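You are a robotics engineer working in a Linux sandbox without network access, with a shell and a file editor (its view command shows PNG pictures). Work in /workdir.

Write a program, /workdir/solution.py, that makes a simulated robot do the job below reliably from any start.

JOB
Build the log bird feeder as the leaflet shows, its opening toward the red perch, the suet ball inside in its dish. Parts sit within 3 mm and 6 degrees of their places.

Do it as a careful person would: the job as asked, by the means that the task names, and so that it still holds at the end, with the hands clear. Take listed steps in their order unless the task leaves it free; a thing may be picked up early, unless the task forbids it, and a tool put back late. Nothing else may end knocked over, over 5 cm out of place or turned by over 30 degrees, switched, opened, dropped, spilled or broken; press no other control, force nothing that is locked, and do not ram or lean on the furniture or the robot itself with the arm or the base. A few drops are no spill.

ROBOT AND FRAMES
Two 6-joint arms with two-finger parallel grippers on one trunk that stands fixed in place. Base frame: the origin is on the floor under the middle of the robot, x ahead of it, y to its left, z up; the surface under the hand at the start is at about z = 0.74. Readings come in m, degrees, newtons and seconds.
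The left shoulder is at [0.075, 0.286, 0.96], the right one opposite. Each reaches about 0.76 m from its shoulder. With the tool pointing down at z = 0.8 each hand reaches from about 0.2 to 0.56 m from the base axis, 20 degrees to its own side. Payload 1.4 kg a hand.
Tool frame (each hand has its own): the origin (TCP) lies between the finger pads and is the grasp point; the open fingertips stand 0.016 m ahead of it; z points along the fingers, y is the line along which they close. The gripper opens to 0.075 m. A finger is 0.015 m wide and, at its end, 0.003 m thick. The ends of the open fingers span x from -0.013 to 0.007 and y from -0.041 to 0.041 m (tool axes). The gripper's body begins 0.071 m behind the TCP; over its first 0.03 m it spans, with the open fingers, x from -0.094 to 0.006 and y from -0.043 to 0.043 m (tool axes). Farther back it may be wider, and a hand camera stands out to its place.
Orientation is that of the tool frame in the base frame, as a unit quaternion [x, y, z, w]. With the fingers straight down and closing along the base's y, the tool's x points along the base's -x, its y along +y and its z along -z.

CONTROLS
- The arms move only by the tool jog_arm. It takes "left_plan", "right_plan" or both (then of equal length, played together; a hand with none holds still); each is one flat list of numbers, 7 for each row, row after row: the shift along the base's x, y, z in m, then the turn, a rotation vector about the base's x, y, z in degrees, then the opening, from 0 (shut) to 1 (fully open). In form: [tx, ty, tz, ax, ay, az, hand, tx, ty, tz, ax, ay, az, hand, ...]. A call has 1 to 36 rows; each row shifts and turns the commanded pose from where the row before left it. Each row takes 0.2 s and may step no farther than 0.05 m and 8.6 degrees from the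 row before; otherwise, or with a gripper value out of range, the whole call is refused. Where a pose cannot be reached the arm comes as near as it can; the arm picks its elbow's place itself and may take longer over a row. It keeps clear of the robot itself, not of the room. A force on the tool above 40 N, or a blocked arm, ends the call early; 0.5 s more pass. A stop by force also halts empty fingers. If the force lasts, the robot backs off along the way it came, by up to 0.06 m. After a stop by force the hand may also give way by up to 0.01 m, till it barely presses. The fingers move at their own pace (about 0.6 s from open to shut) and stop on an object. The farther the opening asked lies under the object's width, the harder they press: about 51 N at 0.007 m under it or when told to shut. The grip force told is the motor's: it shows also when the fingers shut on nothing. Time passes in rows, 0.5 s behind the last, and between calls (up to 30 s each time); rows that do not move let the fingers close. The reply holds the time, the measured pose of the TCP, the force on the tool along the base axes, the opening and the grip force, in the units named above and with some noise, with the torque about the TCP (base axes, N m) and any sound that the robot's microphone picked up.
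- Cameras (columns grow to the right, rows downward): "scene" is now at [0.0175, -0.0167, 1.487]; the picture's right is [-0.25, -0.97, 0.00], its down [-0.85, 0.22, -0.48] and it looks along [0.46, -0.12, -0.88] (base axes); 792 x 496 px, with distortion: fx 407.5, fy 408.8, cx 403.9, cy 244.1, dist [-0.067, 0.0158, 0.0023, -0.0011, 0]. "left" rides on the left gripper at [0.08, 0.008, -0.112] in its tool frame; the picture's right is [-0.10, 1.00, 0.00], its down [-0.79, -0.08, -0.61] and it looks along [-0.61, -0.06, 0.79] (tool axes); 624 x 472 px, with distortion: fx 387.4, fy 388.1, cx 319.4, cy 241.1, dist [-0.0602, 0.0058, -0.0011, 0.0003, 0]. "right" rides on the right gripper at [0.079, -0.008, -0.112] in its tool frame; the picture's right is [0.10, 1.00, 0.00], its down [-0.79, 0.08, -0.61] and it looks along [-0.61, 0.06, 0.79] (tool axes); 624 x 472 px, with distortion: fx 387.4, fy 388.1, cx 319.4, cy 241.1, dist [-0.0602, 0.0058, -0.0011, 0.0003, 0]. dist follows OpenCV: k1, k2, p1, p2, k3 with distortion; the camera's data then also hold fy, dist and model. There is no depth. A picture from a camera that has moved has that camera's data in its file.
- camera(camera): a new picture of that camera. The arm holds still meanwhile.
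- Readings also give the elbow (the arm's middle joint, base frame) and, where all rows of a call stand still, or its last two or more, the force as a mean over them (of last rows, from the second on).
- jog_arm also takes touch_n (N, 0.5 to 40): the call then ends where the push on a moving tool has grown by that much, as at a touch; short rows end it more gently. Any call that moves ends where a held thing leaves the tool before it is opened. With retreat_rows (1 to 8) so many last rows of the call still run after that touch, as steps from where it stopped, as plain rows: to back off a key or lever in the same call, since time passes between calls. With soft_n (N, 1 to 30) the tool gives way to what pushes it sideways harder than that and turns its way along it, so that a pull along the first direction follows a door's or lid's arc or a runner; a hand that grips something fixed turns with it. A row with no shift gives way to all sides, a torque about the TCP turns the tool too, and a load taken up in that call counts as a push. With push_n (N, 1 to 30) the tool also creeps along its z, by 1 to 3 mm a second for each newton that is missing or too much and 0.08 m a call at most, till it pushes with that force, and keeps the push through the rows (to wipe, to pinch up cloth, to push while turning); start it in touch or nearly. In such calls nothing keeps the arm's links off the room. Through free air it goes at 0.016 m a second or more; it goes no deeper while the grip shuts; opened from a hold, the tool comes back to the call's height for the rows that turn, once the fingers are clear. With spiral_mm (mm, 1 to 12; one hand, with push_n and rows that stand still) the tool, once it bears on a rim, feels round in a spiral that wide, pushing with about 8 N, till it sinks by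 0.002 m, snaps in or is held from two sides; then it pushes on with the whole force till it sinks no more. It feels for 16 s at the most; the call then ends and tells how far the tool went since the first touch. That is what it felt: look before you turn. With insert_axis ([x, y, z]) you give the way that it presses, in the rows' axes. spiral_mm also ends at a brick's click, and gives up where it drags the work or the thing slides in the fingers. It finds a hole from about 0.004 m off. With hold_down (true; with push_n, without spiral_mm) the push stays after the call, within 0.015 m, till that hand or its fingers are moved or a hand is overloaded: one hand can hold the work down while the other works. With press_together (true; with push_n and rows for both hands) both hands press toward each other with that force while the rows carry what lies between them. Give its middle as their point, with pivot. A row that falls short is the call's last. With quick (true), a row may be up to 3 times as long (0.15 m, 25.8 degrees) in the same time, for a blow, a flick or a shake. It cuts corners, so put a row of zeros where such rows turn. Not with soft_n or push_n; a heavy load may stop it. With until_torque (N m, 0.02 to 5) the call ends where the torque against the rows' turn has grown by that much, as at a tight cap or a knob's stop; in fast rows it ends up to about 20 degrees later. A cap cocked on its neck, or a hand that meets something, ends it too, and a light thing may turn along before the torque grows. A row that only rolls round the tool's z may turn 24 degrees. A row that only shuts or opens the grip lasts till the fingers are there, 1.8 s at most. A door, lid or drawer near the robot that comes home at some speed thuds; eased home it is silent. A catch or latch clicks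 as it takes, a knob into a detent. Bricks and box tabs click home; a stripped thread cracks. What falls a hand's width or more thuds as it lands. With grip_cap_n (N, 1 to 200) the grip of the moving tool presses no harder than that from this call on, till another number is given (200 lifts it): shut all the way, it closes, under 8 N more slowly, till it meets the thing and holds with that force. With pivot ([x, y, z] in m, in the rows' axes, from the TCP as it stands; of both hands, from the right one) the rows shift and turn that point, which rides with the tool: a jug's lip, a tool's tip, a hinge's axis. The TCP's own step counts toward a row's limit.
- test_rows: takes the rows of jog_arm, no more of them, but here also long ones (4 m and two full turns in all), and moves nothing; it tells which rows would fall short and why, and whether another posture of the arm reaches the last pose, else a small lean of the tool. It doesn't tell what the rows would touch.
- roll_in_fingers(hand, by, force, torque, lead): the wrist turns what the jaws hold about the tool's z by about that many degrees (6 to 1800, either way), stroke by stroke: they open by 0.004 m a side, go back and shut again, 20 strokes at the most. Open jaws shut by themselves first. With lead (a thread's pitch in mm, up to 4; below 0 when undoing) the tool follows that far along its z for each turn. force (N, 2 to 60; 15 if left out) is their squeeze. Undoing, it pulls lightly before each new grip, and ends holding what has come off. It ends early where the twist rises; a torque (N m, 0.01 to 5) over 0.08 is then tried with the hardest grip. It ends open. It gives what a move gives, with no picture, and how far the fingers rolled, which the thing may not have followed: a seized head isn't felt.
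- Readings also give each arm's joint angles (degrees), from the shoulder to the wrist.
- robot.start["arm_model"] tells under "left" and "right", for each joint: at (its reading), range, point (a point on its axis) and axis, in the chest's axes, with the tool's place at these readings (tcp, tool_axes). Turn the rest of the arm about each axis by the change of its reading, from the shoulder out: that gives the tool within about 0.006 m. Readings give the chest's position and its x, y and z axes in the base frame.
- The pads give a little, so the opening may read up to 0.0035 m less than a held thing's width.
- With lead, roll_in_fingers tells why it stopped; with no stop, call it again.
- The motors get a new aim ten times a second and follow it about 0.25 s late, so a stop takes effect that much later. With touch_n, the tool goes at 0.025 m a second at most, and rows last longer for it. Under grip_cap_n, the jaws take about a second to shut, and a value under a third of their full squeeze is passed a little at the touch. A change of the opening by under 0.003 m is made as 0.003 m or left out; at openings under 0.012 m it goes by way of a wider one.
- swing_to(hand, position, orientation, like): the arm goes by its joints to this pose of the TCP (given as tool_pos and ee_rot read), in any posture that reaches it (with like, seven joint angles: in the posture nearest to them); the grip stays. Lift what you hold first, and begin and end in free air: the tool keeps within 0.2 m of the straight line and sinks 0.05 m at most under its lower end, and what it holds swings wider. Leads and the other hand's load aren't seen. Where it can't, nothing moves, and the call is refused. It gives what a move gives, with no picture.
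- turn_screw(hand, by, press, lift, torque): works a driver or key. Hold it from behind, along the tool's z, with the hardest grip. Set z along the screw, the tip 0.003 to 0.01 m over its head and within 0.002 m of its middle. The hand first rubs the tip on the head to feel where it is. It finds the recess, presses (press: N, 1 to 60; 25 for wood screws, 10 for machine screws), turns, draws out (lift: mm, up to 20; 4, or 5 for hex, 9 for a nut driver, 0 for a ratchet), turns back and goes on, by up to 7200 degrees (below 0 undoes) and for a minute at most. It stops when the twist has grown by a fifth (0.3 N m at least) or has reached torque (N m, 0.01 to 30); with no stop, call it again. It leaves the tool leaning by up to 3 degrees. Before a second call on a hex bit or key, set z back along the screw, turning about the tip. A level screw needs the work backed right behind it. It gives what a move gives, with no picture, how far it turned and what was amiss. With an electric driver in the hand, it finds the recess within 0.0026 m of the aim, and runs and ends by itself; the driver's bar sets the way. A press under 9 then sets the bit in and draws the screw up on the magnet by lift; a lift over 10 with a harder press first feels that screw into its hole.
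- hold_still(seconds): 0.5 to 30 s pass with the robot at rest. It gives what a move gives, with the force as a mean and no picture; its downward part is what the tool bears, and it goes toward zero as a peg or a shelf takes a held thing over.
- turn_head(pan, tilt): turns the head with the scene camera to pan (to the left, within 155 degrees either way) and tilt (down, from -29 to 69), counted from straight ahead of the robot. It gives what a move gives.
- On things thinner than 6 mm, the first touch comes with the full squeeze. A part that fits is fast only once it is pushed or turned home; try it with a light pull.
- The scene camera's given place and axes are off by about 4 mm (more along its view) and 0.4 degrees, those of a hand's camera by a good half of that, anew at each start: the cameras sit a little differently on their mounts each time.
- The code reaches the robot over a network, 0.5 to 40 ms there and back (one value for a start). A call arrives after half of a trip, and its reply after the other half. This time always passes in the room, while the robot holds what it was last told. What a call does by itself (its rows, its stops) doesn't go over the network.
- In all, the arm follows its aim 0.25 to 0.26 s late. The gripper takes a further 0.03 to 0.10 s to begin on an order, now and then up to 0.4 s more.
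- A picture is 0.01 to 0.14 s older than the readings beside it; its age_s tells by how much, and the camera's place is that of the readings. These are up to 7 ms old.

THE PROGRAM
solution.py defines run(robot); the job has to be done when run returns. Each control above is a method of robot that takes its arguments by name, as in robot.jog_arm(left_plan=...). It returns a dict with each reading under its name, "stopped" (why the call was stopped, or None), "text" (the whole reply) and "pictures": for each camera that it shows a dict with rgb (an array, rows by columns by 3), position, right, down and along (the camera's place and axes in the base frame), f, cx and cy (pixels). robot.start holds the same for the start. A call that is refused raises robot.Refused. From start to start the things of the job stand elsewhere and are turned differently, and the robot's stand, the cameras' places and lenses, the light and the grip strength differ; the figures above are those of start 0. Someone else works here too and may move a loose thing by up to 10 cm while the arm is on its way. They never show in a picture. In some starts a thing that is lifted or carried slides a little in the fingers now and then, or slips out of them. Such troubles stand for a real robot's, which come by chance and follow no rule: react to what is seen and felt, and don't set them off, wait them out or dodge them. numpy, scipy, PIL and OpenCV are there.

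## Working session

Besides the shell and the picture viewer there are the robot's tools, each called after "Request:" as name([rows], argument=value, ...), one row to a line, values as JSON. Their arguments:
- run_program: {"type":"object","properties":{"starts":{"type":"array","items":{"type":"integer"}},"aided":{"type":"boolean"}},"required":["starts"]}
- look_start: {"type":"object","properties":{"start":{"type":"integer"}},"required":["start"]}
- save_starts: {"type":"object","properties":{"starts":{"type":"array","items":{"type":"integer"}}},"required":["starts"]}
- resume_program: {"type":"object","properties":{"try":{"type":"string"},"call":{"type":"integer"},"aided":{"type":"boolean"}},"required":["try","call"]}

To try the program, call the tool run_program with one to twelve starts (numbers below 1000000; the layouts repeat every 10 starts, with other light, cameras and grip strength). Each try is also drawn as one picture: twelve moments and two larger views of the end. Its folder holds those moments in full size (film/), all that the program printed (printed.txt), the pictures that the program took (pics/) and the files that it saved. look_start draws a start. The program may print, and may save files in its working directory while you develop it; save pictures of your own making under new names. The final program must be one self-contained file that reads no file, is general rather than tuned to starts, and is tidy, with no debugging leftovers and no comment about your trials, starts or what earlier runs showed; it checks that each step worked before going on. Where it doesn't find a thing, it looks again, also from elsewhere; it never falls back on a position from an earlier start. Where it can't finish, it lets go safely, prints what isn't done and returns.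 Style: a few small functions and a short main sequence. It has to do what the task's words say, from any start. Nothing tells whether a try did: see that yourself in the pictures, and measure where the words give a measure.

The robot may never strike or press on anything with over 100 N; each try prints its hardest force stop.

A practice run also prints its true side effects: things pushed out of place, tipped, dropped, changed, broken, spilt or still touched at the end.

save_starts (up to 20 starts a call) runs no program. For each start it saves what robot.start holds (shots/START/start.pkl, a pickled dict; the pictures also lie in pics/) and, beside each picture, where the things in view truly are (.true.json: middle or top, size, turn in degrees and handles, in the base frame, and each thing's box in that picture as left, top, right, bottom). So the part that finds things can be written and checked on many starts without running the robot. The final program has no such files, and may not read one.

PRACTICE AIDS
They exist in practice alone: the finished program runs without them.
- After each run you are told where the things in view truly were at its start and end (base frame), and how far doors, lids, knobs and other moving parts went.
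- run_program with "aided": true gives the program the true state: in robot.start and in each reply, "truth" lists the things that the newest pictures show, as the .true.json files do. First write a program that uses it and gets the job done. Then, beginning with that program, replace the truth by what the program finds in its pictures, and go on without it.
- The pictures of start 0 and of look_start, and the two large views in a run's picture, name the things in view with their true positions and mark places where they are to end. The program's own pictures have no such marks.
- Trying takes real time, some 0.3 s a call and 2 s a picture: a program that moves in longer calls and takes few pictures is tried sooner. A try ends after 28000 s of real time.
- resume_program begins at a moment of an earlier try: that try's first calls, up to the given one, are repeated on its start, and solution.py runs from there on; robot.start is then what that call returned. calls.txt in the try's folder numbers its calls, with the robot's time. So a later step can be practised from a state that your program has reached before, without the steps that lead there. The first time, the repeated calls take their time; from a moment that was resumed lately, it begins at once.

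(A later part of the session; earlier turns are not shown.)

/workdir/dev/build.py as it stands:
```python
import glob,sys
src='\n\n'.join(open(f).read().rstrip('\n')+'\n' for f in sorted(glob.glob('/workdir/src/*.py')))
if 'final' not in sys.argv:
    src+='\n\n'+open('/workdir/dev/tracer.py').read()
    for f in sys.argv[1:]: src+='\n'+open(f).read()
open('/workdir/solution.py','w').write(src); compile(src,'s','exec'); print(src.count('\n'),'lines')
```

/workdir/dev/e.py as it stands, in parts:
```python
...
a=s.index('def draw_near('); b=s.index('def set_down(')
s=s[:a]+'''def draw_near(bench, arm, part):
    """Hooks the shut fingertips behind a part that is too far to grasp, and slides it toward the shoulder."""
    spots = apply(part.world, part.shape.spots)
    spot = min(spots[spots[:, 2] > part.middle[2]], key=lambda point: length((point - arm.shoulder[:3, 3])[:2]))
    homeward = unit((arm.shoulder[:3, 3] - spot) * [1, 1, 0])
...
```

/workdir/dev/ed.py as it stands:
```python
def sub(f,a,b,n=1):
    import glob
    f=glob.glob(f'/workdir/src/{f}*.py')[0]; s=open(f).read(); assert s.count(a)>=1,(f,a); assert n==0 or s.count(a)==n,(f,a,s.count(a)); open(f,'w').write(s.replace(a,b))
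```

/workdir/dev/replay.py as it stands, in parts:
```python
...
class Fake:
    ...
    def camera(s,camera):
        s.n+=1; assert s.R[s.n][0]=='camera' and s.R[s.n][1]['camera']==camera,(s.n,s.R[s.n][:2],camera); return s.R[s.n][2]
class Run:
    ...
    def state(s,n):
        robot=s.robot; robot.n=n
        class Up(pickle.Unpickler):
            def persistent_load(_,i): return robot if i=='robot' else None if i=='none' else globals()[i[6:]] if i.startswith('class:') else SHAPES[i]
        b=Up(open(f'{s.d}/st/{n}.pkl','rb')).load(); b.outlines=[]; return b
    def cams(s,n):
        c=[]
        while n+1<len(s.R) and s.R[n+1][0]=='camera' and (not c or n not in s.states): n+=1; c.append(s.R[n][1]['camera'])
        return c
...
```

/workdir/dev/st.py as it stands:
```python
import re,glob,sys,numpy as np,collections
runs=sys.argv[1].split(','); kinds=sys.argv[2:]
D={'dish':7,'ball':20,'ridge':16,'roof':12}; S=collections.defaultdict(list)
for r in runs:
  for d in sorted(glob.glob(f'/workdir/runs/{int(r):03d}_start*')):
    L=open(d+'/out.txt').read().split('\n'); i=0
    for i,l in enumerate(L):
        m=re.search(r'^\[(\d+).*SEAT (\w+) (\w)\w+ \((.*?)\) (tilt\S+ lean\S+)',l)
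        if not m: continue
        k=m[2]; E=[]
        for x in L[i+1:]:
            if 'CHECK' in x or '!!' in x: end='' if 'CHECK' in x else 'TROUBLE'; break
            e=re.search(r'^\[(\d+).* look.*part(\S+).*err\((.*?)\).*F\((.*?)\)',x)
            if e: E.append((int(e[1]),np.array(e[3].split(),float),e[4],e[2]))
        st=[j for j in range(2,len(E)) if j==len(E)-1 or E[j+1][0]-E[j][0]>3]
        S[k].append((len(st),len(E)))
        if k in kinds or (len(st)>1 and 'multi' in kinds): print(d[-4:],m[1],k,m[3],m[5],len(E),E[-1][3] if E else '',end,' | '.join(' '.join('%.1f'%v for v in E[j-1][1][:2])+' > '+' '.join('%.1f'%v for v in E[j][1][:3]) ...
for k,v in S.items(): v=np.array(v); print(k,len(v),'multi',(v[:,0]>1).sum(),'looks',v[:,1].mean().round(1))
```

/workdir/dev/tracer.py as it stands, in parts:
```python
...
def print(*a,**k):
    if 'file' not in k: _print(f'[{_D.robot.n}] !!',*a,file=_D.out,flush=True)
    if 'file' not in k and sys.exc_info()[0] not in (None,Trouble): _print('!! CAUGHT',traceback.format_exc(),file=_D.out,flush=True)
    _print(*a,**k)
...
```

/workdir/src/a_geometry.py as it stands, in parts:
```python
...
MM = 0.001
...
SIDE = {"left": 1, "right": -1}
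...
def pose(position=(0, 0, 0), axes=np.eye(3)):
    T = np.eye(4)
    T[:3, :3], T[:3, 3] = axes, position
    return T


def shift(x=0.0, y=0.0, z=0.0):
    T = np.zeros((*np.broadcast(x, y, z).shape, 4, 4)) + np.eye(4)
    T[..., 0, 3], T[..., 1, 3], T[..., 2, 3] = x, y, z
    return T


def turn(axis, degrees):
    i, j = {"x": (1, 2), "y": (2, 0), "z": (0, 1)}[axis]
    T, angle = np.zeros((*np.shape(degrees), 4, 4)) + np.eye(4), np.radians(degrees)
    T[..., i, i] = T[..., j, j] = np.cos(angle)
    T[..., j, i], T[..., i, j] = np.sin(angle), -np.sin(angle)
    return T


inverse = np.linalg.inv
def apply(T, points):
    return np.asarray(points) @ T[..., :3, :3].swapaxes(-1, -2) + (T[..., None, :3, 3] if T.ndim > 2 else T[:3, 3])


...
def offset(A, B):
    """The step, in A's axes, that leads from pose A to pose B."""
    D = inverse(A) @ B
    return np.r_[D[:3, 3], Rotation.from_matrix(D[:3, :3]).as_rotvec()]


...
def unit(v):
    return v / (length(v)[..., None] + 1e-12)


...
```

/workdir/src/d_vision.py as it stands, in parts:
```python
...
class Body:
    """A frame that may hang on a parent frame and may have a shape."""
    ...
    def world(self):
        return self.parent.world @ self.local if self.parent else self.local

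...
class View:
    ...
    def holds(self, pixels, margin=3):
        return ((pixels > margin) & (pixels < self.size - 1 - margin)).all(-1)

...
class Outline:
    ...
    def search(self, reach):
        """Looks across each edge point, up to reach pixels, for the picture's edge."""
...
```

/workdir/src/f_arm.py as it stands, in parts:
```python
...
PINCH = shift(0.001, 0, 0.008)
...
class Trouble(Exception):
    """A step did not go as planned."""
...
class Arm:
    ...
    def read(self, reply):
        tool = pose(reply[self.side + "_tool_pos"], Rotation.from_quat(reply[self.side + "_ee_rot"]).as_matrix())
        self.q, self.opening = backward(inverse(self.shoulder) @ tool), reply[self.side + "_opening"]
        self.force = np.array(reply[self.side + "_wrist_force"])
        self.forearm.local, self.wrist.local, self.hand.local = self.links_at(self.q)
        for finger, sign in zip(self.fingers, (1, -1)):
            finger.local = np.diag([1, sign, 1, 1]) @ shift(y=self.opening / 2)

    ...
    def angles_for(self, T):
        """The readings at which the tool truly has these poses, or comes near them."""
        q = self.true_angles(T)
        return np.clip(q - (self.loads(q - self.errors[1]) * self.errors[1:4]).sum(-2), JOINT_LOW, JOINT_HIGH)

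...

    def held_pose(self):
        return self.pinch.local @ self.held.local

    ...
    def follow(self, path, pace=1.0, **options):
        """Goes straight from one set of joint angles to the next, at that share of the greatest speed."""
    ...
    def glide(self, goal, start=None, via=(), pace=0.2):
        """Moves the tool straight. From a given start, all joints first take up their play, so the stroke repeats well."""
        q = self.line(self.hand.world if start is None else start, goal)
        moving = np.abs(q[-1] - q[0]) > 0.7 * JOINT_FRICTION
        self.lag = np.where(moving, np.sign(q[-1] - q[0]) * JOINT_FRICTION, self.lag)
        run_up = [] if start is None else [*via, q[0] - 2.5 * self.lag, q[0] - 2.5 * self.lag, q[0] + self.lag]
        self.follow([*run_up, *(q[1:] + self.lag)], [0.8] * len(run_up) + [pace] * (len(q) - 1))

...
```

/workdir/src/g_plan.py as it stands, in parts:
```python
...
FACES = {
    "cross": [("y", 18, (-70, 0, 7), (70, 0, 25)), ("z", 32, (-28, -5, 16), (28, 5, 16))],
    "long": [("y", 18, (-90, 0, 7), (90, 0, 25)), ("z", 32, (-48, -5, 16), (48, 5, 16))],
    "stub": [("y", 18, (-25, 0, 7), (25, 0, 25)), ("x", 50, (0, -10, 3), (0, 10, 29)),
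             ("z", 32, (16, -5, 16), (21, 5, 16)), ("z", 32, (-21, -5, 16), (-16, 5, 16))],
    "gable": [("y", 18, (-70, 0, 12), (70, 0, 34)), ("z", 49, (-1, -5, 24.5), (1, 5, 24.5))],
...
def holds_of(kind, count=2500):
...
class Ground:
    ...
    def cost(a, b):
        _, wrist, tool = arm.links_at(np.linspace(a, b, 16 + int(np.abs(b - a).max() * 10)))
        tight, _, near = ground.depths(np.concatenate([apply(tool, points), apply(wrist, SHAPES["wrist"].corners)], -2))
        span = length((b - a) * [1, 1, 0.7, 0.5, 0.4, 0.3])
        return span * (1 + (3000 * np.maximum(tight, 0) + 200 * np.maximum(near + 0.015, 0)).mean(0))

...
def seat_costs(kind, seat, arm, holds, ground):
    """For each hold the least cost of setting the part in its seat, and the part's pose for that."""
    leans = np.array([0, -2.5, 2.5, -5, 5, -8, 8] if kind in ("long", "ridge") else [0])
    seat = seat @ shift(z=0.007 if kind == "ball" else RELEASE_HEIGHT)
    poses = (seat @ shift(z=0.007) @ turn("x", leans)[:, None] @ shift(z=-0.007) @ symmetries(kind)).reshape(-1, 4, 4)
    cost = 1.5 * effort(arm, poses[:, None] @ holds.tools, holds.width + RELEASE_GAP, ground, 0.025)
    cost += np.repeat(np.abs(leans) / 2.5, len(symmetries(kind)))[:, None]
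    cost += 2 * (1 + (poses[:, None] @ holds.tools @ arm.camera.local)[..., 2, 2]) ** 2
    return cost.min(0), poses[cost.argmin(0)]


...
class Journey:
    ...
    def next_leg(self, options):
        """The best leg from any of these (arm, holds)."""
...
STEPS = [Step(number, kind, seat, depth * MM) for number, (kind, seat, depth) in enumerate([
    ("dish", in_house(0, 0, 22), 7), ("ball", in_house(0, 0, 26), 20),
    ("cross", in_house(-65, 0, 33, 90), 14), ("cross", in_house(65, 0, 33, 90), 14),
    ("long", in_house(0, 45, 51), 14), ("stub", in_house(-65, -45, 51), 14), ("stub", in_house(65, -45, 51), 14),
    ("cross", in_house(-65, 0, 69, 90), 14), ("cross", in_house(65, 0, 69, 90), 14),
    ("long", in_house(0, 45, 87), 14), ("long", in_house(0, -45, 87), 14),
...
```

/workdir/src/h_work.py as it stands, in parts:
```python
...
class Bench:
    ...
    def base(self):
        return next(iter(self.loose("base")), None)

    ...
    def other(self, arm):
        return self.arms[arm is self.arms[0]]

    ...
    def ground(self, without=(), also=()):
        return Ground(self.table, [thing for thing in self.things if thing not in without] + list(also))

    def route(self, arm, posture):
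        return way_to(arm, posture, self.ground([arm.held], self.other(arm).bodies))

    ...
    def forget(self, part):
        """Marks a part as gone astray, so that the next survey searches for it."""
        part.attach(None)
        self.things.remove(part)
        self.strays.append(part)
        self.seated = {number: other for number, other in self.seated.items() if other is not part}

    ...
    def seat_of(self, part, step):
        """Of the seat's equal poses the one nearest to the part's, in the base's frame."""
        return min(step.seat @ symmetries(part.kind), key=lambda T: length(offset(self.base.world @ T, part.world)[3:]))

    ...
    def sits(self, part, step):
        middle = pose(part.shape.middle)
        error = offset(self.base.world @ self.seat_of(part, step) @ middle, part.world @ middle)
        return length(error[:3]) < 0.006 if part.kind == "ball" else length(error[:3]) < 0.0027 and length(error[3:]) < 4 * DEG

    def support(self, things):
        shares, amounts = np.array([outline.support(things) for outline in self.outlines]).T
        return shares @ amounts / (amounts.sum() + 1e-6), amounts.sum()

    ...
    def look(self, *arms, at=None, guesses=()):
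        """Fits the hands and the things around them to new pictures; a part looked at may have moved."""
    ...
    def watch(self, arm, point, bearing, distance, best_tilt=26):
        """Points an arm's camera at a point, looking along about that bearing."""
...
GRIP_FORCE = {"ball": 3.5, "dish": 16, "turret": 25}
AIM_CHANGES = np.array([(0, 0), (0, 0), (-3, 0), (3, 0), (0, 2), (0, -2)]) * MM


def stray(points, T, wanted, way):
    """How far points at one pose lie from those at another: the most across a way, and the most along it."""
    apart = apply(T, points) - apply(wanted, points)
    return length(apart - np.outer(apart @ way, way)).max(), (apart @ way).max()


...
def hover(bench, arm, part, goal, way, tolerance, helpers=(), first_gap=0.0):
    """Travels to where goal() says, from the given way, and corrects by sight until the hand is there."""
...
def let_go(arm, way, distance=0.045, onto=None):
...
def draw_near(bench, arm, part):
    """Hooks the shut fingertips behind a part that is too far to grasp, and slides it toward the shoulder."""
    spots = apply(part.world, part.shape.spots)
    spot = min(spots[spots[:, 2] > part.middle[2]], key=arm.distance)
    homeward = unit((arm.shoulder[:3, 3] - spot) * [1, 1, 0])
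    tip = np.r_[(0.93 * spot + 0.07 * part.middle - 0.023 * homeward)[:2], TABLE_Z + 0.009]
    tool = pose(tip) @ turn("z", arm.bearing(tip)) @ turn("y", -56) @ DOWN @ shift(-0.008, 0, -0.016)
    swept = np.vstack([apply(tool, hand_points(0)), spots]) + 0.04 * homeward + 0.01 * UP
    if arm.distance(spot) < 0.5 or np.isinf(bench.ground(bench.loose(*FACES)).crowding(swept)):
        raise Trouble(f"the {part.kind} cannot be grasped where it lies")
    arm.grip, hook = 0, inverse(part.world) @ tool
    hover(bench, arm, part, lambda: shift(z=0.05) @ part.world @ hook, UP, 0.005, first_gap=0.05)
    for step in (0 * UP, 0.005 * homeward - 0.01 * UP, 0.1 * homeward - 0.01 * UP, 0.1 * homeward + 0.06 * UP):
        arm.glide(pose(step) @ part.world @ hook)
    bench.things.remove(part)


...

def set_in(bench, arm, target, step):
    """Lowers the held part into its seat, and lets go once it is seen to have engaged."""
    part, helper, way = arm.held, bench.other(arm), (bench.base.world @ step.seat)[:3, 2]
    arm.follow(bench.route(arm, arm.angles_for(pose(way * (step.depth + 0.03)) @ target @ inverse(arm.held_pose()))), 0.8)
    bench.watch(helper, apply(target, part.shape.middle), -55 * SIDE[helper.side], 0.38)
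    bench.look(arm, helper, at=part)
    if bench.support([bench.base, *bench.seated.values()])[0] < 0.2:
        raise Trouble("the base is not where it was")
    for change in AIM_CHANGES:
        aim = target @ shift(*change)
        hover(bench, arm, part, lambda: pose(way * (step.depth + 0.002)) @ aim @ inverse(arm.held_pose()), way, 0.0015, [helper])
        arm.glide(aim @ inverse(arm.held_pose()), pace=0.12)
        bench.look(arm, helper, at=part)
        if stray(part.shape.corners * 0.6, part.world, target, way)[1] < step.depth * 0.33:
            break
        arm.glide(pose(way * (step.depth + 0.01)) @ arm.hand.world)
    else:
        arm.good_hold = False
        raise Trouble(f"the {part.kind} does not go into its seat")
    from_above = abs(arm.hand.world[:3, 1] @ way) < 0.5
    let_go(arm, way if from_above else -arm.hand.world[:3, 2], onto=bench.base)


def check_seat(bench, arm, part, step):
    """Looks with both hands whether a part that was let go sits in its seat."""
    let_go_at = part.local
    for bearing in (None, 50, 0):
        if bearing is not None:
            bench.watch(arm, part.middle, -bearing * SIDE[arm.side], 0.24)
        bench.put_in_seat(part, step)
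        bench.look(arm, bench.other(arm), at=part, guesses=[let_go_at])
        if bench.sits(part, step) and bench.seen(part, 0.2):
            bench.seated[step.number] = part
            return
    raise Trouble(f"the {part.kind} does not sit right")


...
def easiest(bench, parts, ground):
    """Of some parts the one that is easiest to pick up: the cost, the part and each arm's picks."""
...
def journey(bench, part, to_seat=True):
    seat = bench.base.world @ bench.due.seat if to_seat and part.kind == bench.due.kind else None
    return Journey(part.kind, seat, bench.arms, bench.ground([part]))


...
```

```bash
cd /workdir/dev; export OMP_NUM_THREADS=1; cat > t2.py <<'EOF'
from replay import *
R=Run('26_2000')
def desc(T): return f"{(T[:3,3]*1e3).round()} tilt{math.degrees(math.acos(np.clip(-T[2,2],-1,1))):.0f} lean{math.degrees(math.asin(np.clip(T[2,1],-1,1))):.0f}"
def test(tag):
  for ang,dy in ((-44,6.5),(44,-6.5),(-18,2.5),(18,-2.5),(0,0)):
    b=R.state(934); ridge=b.seated[13]; b.forget(ridge); m=pose(ridge.shape.middle)
    p=Body(b.base.world@STEPS[13].seat@m@shift(y=dy*MM)@turn('x',ang)@inverse(m),'ridge'); b.things.append(p)
    c,_,each=easiest(b,[p],b.ground())
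    leg=journey(b,p).next_leg(each)
    print(tag,ang,round(c,1),leg.action,round(leg.cost,1),leg.action and (leg.arm.side,round(leg.hold.cost,1),leg.hold.width,((leg.hold.tools@PINCH)[:3,3]*1e3).round(),desc(p.world@leg.hold.approach),'mis',round(math.degrees(math.acos(min(1,leg.hold.approach[:3,1]@leg.hold.tools[:3,1])))),round(leg.hold.opening*1e3)),flush=True)
test('now')
FACES['ridge']=[("y", 14, (-105, 0, 12), (105, 0, 27)), ("z", 30, (-50, -5, 15), (50, 5, 15))]; holds_of.cache_clear(); test('27')
FACES['ridge']=[("y", 14, (-105, 0, 12), (105, 0, 24)), ("z", 30, (-50, -5, 15), (50, 5, 15)),("x", 7.8, (0, -2, 36), (0, 2, 40))]; holds_of.cache_clear(); test('peg')
h=holds_of('ridge'); print(h.cost[h.width<.01].min(), h.cost.min())
EOF
python t2.py; grep -h -A12 "PICK roof" /workdir/runs/02[46]*/out.txt | grep -E "PICK|shut" | grep -A1 " w6 " | cut -c1-150 | head; grep -h -A8 "HAND roof" /workdir/runs/02[46]*/out.txt | grep shut | head -20
```

```text
now -44 99.0 None inf None
now 44 99.0 None inf None
now -18 13.8 table 40.8 ('right', np.float64(13.8), np.float64(0.014), array([87.,  0., 24.]), '[ 513. -293.  910.] tilt21 lean10', 'mis', 35, 70)
now 18 11.9 table 38.9 ('right', np.float64(11.9), np.float64(0.014), array([ 9.,  0., 24.]), '[ 506. -212.  910.] tilt3 lean-3', 'mis', 15, 51)
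now 0 12.6 table 39.7 ('right', np.float64(12.6), np.float64(0.014), array([97.,  0., 23.]), '[ 509. -306.  908.] tilt28 lean-8', 'mis', 21, 58)
27 -44 99.0 None inf None
27 44 99.0 None inf None
27 -18 9.6 table 15.8 ('right', np.float64(9.6), np.float64(0.014), array([-31.,   0.,  26.]), '[ 512. -176.  912.] tilt12 lean-2', 'mis', 20, 50)
27 18 8.1 seat 11.4 ('right', np.float64(8.1), np.float64(0.014), array([ 9.,  0., 27.]), '[ 504. -212.  912.] tilt6 lean-5', 'mis', 13, 43)
27 0 7.3 seat 10.8 ('right', np.float64(7.5), np.float64(0.014), array([ 9.,  0., 27.]), '[ 508. -212.  913.] tilt2 lean-2', 'mis', 9, 44)
peg -44 99.0 None inf None
peg 44 99.0 None inf None
peg -18 13.8 table 40.8 ('right', np.float64(13.8), np.float64(0.014), array([87.,  0., 24.]), '[ 513. -293.  910.] tilt21 lean10', 'mis', 35, 70)
peg 18 11.9 table 38.9 ('right', np.float64(11.9), np.float64(0.014), array([ 9.,  0., 24.]), '[ 506. -212.  910.] tilt3 lean-3', 'mis', 15, 51)
peg 0 12.6 table 39.7 ('right', np.float64(12.6), np.float64(0.014), array([97.,  0., 23.]), '[ 509. -306.  908.] tilt28 lean-8', 'mis', 21, 58)
[539 2063s]   shut 5.3 51.2 F(-4 -2 -1)
[556 2098s]   shut 5.3 53.8 F(-0 -0 0)
[523 2009s]   shut 5.3 59.6 F(-1 1 1)
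[593 2218s]   shut 5.4 52.7 F(1 -0 0)
[487 1947s]   shut 5.3 58.3 F(-3 -3 -0)
[489 1825s]   shut 5.2 54.7 F(-4 -2 -1)
[561 2114s]   shut 5.3 58.9 F(2 0 4)
[526 1968s]   shut 5.3 58.1 F(-0 0 0)
[537 2189s]   shut 5.1 57.7 F(0 0 0)
[569 2110s]   shut 5.3 58.0 F(2 0 4)
[655 1590s]   shut 5.4 50.8 F(-3 -2 1)
[478 1218s]   shut 5.3 52.4 F(-4 -3 1)
[542 1406s]   shut 5.3 53.3 F(4 -0 3)
[458 1181s]   shut 5.3 54.0 F(-2 -2 -1)
[492 1223s]   shut 5.3 59.2 F(-2 -1 1)
[676 1639s]   shut 5.2 53.2 F(-2 -3 -0)
[498 1266s]   shut 5.2 58.1 F(1 2 2)
[503 1209s]   shut 5.2 55.5 F(-2 -2 0)Traceback (most recent call last):
  File "/workdir/dev/t2.py", line 14, in <module>
    h=holds_of('ridge'); print(h.cost[h.width<.01].min(), h.cost.min())
                               ~~~~~~~~~~~~~~~~~~~~~~~^^
    return umr_minimum(a, axis, None, out, keepdims, initial, where)
ValueError: zero-size array to reduction operation minimum which has no identity
```

```bash
cd /workdir/dev; export OMP_NUM_THREADS=1; cat > aud.py <<'EOF'
from replay import *
import re
def audit_at(R,n):
    n=max(s for s in R.states if s<n); b=R.state(n); cams=R.cams(n)
    if len(cams)<2 or 13 not in b.seated: return
    helper=[a for a in b.arms if a.side==cams[1]][0]; b.robot.n+=1
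    part=b.seated[13]; st=STEPS[13]; m=pose(part.shape.middle)
    b.look(helper,at=part,guesses=st.seat@shift(z=0.014)@turn('x',[-40,-20,20,40])@shift(z=-0.014))
    e=offset(b.base.world@b.seat_of(part,st)@m,part.world@m)*U
    return f"{n}:{'ok' if b.sits(part,st) else 'NOT'+str(e.round(1))} %.2f/%.0f"%b.support([part])
R=Run('26_2000'); print(*[audit_at(R,n) for n in (759,774,781,784,794,797,841,857,947,950,963)],sep='\n',flush=True)
for d in sorted(glob.glob('/workdir/runs/02[46]_start*')):
    name=d.split('/')[-1].replace('_start','_'); L=open(d+'/out.txt').read().split('\n')
    ns=[int(re.match(r'\[(\d+)',next(x for x in L[i:] if ' look' in x))[1]) for i,l in enumerate(L) if re.search('SEAT (roof|turret)',l)][:3]
    if ns: R=Run(name); print(name,*[audit_at(R,n) for n in ns],flush=True)
EOF
python aud.py
```

```text
757:ok 0.65/57
772:ok 0.56/40
779:NOT[  3.2   5.2  -2.2 -15.6  -0.3  -0.1] 0.58/39
782:NOT[  3.    5.1  -2.1 -15.6  -0.2   0. ] 0.60/40
792:ok 0.33/39
795:ok 0.35/40
839:ok 0.27/52
855:ok 0.36/40
945:ok 0.32/55
948:ok 0.32/51
961:ok 0.38/42
024_1000 546:ok 0.64/81 578:ok 0.65/52 610:ok 0.68/57
024_1002 563:ok 0.64/83 591:ok 0.68/18 622:ok 0.71/57
024_1003 530:ok 0.76/82 None None
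024_1004 600:ok 0.73/82 631:ok 0.71/47 659:ok 0.72/58
024_1005 494:ok 0.60/73 524:ok 0.55/39 552:ok 0.66/54
024_1007 496:ok 0.72/82 535:ok 0.66/50 563:ok 0.74/55
024_1008 568:ok 0.69/81 596:ok 0.70/49 624:ok 0.71/57
024_1009 533:ok 0.73/82 575:ok 0.69/48 612:ok 0.73/58
024_1015 544:ok 0.49/67 572:ok 0.62/22 600:ok 0.69/53
024_1019 576:ok 0.61/81 626:ok 0.51/32 657:ok 0.65/58
026_2000 662:ok 0.65/81 690:ok 0.59/45 757:ok 0.65/57
026_2006 485:ok 0.66/76 513:ok 0.64/47 543:ok 0.71/57
026_3001 549:ok 0.64/89 579:ok 0.72/29 626:ok 0.75/56
026_3002 465:ok 0.67/86 496:ok 0.69/17 530:ok 0.75/57
026_3003 499:ok 0.69/83 527:ok 0.67/30 555:ok 0.75/58
026_3004 683:ok 0.64/77 715:ok 0.70/26 743:ok 0.69/55
026_3005 505:ok 0.73/77 533:ok 0.62/38 576:ok 0.74/56
026_3007 510:ok 0.74/81 540:ok 0.72/49 568:ok 0.75/55
```

```bash
cd /workdir/dev; export OMP_NUM_THREADS=1; cp -r ../src ../bak/src026b; cat > e.py <<'EOF'
from ed import sub
s=open('/workdir/src/h_work.py').read()
a=s.index('def set_in('); b=s.index('def check_seat(')
sub('h',s[a:b],'''def check_ridge(bench):
    """The ridge tips easily under a part that misses its seat."""
    for ridge in [part for part in bench.seated.values() if part.kind == "ridge"]:
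        if bench.outlines[-1].support([ridge])[0] < 0.45:
            bench.forget(ridge)
            raise Trouble("the ridge may have tipped")


def set_in(bench, arm, target, step):
    """Lowers the held part into its seat, and lets go once it is seen to have engaged."""
    def hand_at(height, change=(0, 0)):
        lead = way * height + OUTWARD_GIVE * arm.homeward(target[:3, 3])
        return pose(lead) @ seat.world @ shift(*change) @ inverse(arm.held_pose())

    def sinks_to(height, change):
        arm.glide(hand_at(height, change), pace=0.12)
        bench.look(arm, helper, at=part)
        return stray(part.shape.corners * (0.3 if height else 0.6), part.world, seat.world, way)[1] < max(height + 0.0035, step.depth / 3)

    part, helper, way = arm.held, bench.other(arm), (bench.base.world @ step.seat)[:3, 2]
    seat = Body(inverse(bench.base.world) @ target, None, bench.base)
    arm.follow(bench.route(arm, arm.angles_for(hand_at(step.depth + 0.03))), 0.8)
    bench.watch(helper, apply(target, part.shape.middle), -55 * SIDE[helper.side], 0.38)
    bench.look(arm, helper, at=part)
    if bench.support([bench.base, *bench.seated.values()])[0] < 0.2:
        raise Trouble("the base is not where it was")
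    for change in AIM_CHANGES:
        hover(bench, arm, part, lambda: hand_at(step.depth + 0.002, change), way, 0.0015, [helper])
        if all(sinks_to(height, change) for height in [step.depth - 0.0075] * (part.kind in ON_PEGS) + [0]):
            from_above = abs(arm.hand.world[:3, 1] @ way) < 0.5
            return let_go(arm, way if from_above else -arm.hand.world[:3, 2], onto=bench.base)
        arm.glide(pose(way * (step.depth + 0.01)) @ arm.hand.world)
        check_ridge(bench)
    arm.good_hold = False
    raise Trouble(f"the {part.kind} does not go into its seat")


''')
sub('h','''            return
    raise Trouble(f"the {part.kind} does not sit right")''','''            return
    check_ridge(bench)
    raise Trouble(f"the {part.kind} does not sit right")''')
sub('h','''(0, 2), (0, -2)]) * MM
''','''(0, 2), (0, -2)]) * MM
ON_PEGS = ("roof", "turret")

# A hand that presses down gives way outward by about this much.
OUTWARD_GIVE = 0.6 * MM
''')
sub('h','''    homeward = unit((arm.shoulder[:3, 3] - spot) * [1, 1, 0])
''','''    homeward = arm.homeward(spot)
''')
sub('f','''    def held_pose(self):''','''    def homeward(self, point):
        return unit((self.shoulder[:3, 3] - point) * [1, 1, 0])

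    def held_pose(self):''')
sub('g','''(-105, 0, 12), (105, 0, 24))''','''(-105, 0, 12), (105, 0, 27))''')
sub('g','''    cost += 2 * (1 + (poses[:, None] @ holds.tools @ arm.camera.local)[..., 2, 2]) ** 2
''','''    level_view = 1 + (poses[:, None] @ holds.tools @ arm.camera.local)[..., 2, 2]
    cost += (8 if kind in ("turret", "dish") else 2) * level_view ** 2
''')
EOF
python e.py; python build.py; cat plan.py | head -30; python st.py 24,26 dish
```

```text
1992 lines
from lib import *
class R: start=pickle.load(open('/workdir/shots/0/start.pkl','rb'))
LAY=pickle.load(open('layouts.pkl','rb'))
BY=[-.2,-.19,0,-.19,-.195,-.25,-.245,-.195,-.143,-.15]
def desc(T):
    return f"tilt{math.degrees(math.acos(-T[2,2])):.0f} lean{math.degrees(math.asin(T[2,1])):.0f}"
def world(s):
    base=Body(on_table(.505,BY[s],-90),'base'); leaf=Body(on_table(.718,BY[s]+(.113 if s==2 else 0),-90),'leaflet')
    P=[Body(T,k) for k,T in true_parts(s)]+[Body(T if s!=1 else on_table(.64,-.2,0),k) for k,T in LAY[s] if k=='ball']
    return base,leaf,P,np.array([[.14,BY[s]-.6],[.92,BY[s]+.6]])
if __name__=='__main__':
  print(len(FINGER_POINTS),len(PALM_POINTS),{k:len(holds_of(k).cost) for k in FACES})
  for s in map(int,sys.argv[1:]):
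    arms=[Arm(R,h) for h in SIDE]; base,leaf,P,table=world(s); fixed=[base,leaf]; t=time.time(); print('start',s)
    for _,kind,seat,depth in STEPS:
        seat=base.world@seat; txt=''; part=None; held=None
        for leg_no in range(4):
            if held is None:
                g=Ground(table,fixed+P); best=None
                for sk in (4,60):
                    cand=[(p,[(a,picks_of(p,a,g,sk)) for a in arms]) for p in ([part] if part else P) if p.kind==kind]
                    p,opt=min(cand,key=lambda c:min(h.cost.min(initial=99)+2*(a.side=='left') for a,h in c[1]))
                    if min(h.cost.min(initial=99) for a,h in opt)<4: break
                part=p
            else: opt=[held]
            leg=Journey(kind,seat,arms,Ground(table,fixed+[p for p in P if p is not part])).next_leg(opt)
            if not leg.action: txt+=f' STUCK {part.world[:2,3]} picks {[h.cost.min(initial=99) for a,h in opt]}'; break
            if held is None:
                mis=math.degrees(math.acos(min(1,leg.hold.approach[:3,1]@leg.hold.tools[:3,1])))
                txt+=f' pick {leg.arm.side[0]} {part.world[:2,3]} c{leg.hold.cost:.1f} {desc(part.world@leg.hold.approach)} mis{mis:.0f} x{leg.hold.tools[0,3]*1e3:.0f} o{leg.hold.opening*1e3:.0f}'
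1000 42 dish r tilt33 lean-0 4 .62/58,.59/12  0.5 -0.1 > 1.4 2.3 0.2
1001 38 dish r tilt43 lean-0 5 .71/31,.51/8  0.2 0.9 > 1.6 1.4 -0.2
1002 40 dish l tilt24 lean-0 10 .49/69,.39/14  0.9 0.5 > 6.1 0.6 5.6 | -0.1 -0.4 > 0.7 -0.0 0.6
1003 37 dish r tilt24 lean0 4 .47/64,.72/14  1.3 0.4 > 0.6 0.4 -0.7
1004 91 dish r tilt6 lean0 10 .38/90,.46/22  0.7 0.6 > 0.4 -1.7 2.3 | 0.3 1.2 > -0.9 -0.3 0.1
1005 37 dish r tilt1 lean-0 3 .39/86,.51/23  -0.6 -0.6 > -0.1 -3.1 1.1
1006 39 dish r tilt34 lean0 4 .54/58,.74/16  1.0 -0.6 > 0.8 2.1 -1.4
1007 70 dish r tilt5 lean2 4 .39/94,.50/22  -0.7 -0.4 > 0.3 0.1 0.7
1008 73 dish r tilt2 lean-1 4 .42/82,.59/21  0.3 -0.4 > -0.8 0.4 -0.1
1009 87 dish r tilt4 lean1 5 .39/93,.65/20  -0.6 -0.7 > 1.5 -1.7 -0.4
1015 37 dish r tilt0 lean-0 3 .36/87,.39/20  0.3 -0.2 > 1.8 -1.4 1.2
1019 96 dish r tilt3 lean0 7 .37/91,.44/22  -0.2 0.1 > 0.9 1.2 0.7
2000 44 dish r tilt35 lean0 17 .56/73,.23/18 TROUBLE 0.5 0.3 > 3.0 -5.1 4.4 | 0.1 -1.3 > 3.4 -3.0 4.4 | -3.4 0.1 > -1.4 -3.0 2.6
2000 138 dish r tilt0 lean-0 3 .40/76,.68/16  0.1 0.4 > 0.8 -1.6 -1.4
2006 39 dish r tilt33 lean1 6 .59/60,.58/21  0.8 0.9 > -3.1 1.2 1.0
3001 38 dish r tilt42 lean-1 5 .58/34,.39/8  -0.1 -1.2 > -0.7 0.3 0.3
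3002 39 dish l tilt22 lean0 3 .56/62,.34/6  0.6 -1.1 > -0.1 -2.1 -1.4
3003 39 dish r tilt24 lean0 4 .57/70,.53/9  0.6 -0.5 > 0.1 0.5 0.3
3004 76 dish r tilt1 lean-0 5 .41/95,.53/24  0.6 -0.4 > -0.1 -0.7 2.2
3005 39 dish r tilt1 lean-0 6 .43/73,.66/14  1.1 -0.0 > -0.5 -2.6 2.3 | -0.0 0.3 > -0.8 -1.3 -0.5
3007 55 dish r tilt43 lean0 4 .70/49,.65/9  0.4 -0.9 > 1.7 2.0 0.5
dish 21 multi 4 looks 5.5
ball 21 multi 0 looks 3.7
cross 73 multi 1 looks 4.4
long 56 multi 1 looks 4.0
stub 37 multi 1 looks 3.9
gable 37 multi 1 looks 4.2
ridge 18 multi 0 looks 3.8
roof 38 multi 2 looks 4.2
turret 27 multi 2 looks 5.2
```

```bash
cd /workdir/dev; export OMP_NUM_THREADS=1; cat > e.py <<'EOF'
from ed import sub
sub('h','''        return stray(part.shape.corners * (0.3 if height else 0.6), part.world, seat.world, way)[1] < max(height + 0.0035, step.depth / 3)
''','''        return stray(part.shape.corners * 0.6, part.world, seat.world, way)[1] < height + step.depth / 3
''')
sub('h','[step.depth - 0.0075] * (part.kind in ON_PEGS) + [0]','[step.depth * 0.4] * (part.kind in ON_PEGS) + [0]')
EOF
python e.py; python build.py; python plan.py 0 1 2 3 4 5 6 7 8 9 2>&1 | grep -E "start|turret|dish|ridge|STUCK" | cut -c1-230
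```

```text
1992 lines
52 88 {'cross': 3092, 'long': 2478, 'stub': 9536, 'gable': 2779, 'ridge': 1747, 'roof': 1325, 'turret': 2500, 'dish': 5000, 'ball': 2500}
start 0
   turret  pick r [ 0.72 -0.54] c5.7 tilt57 lean5 mis16 x7 o57 > table c9.0 pick r [0.34 0.09] c0.6 tilt32 lean0 mis0 x8 o49 > seat c1.5 r tilt32 lean0 q[ 66.  74.  32. -85.]
start 1
start 2
start 3
   dish  pick r [ 0.64 -0.22] c0.6 tilt31 lean-0 mis0 x1 o74 > seat c4.9 r tilt31 lean-0 q[ 98.  20. -23. -44.]
start 4
   turret  STUCK [ 0.63 -0.17] picks [np.float64(99.0), np.float64(99.0)]
start 5
start 6
start 7
   turret  STUCK [ 0.66 -0.19] picks [np.float64(99.0), np.float64(99.0)]
start 8
start 9
   turret  STUCK [ 0.64 -0.12] picks [np.float64(99.0), np.float64(99.0)]
```

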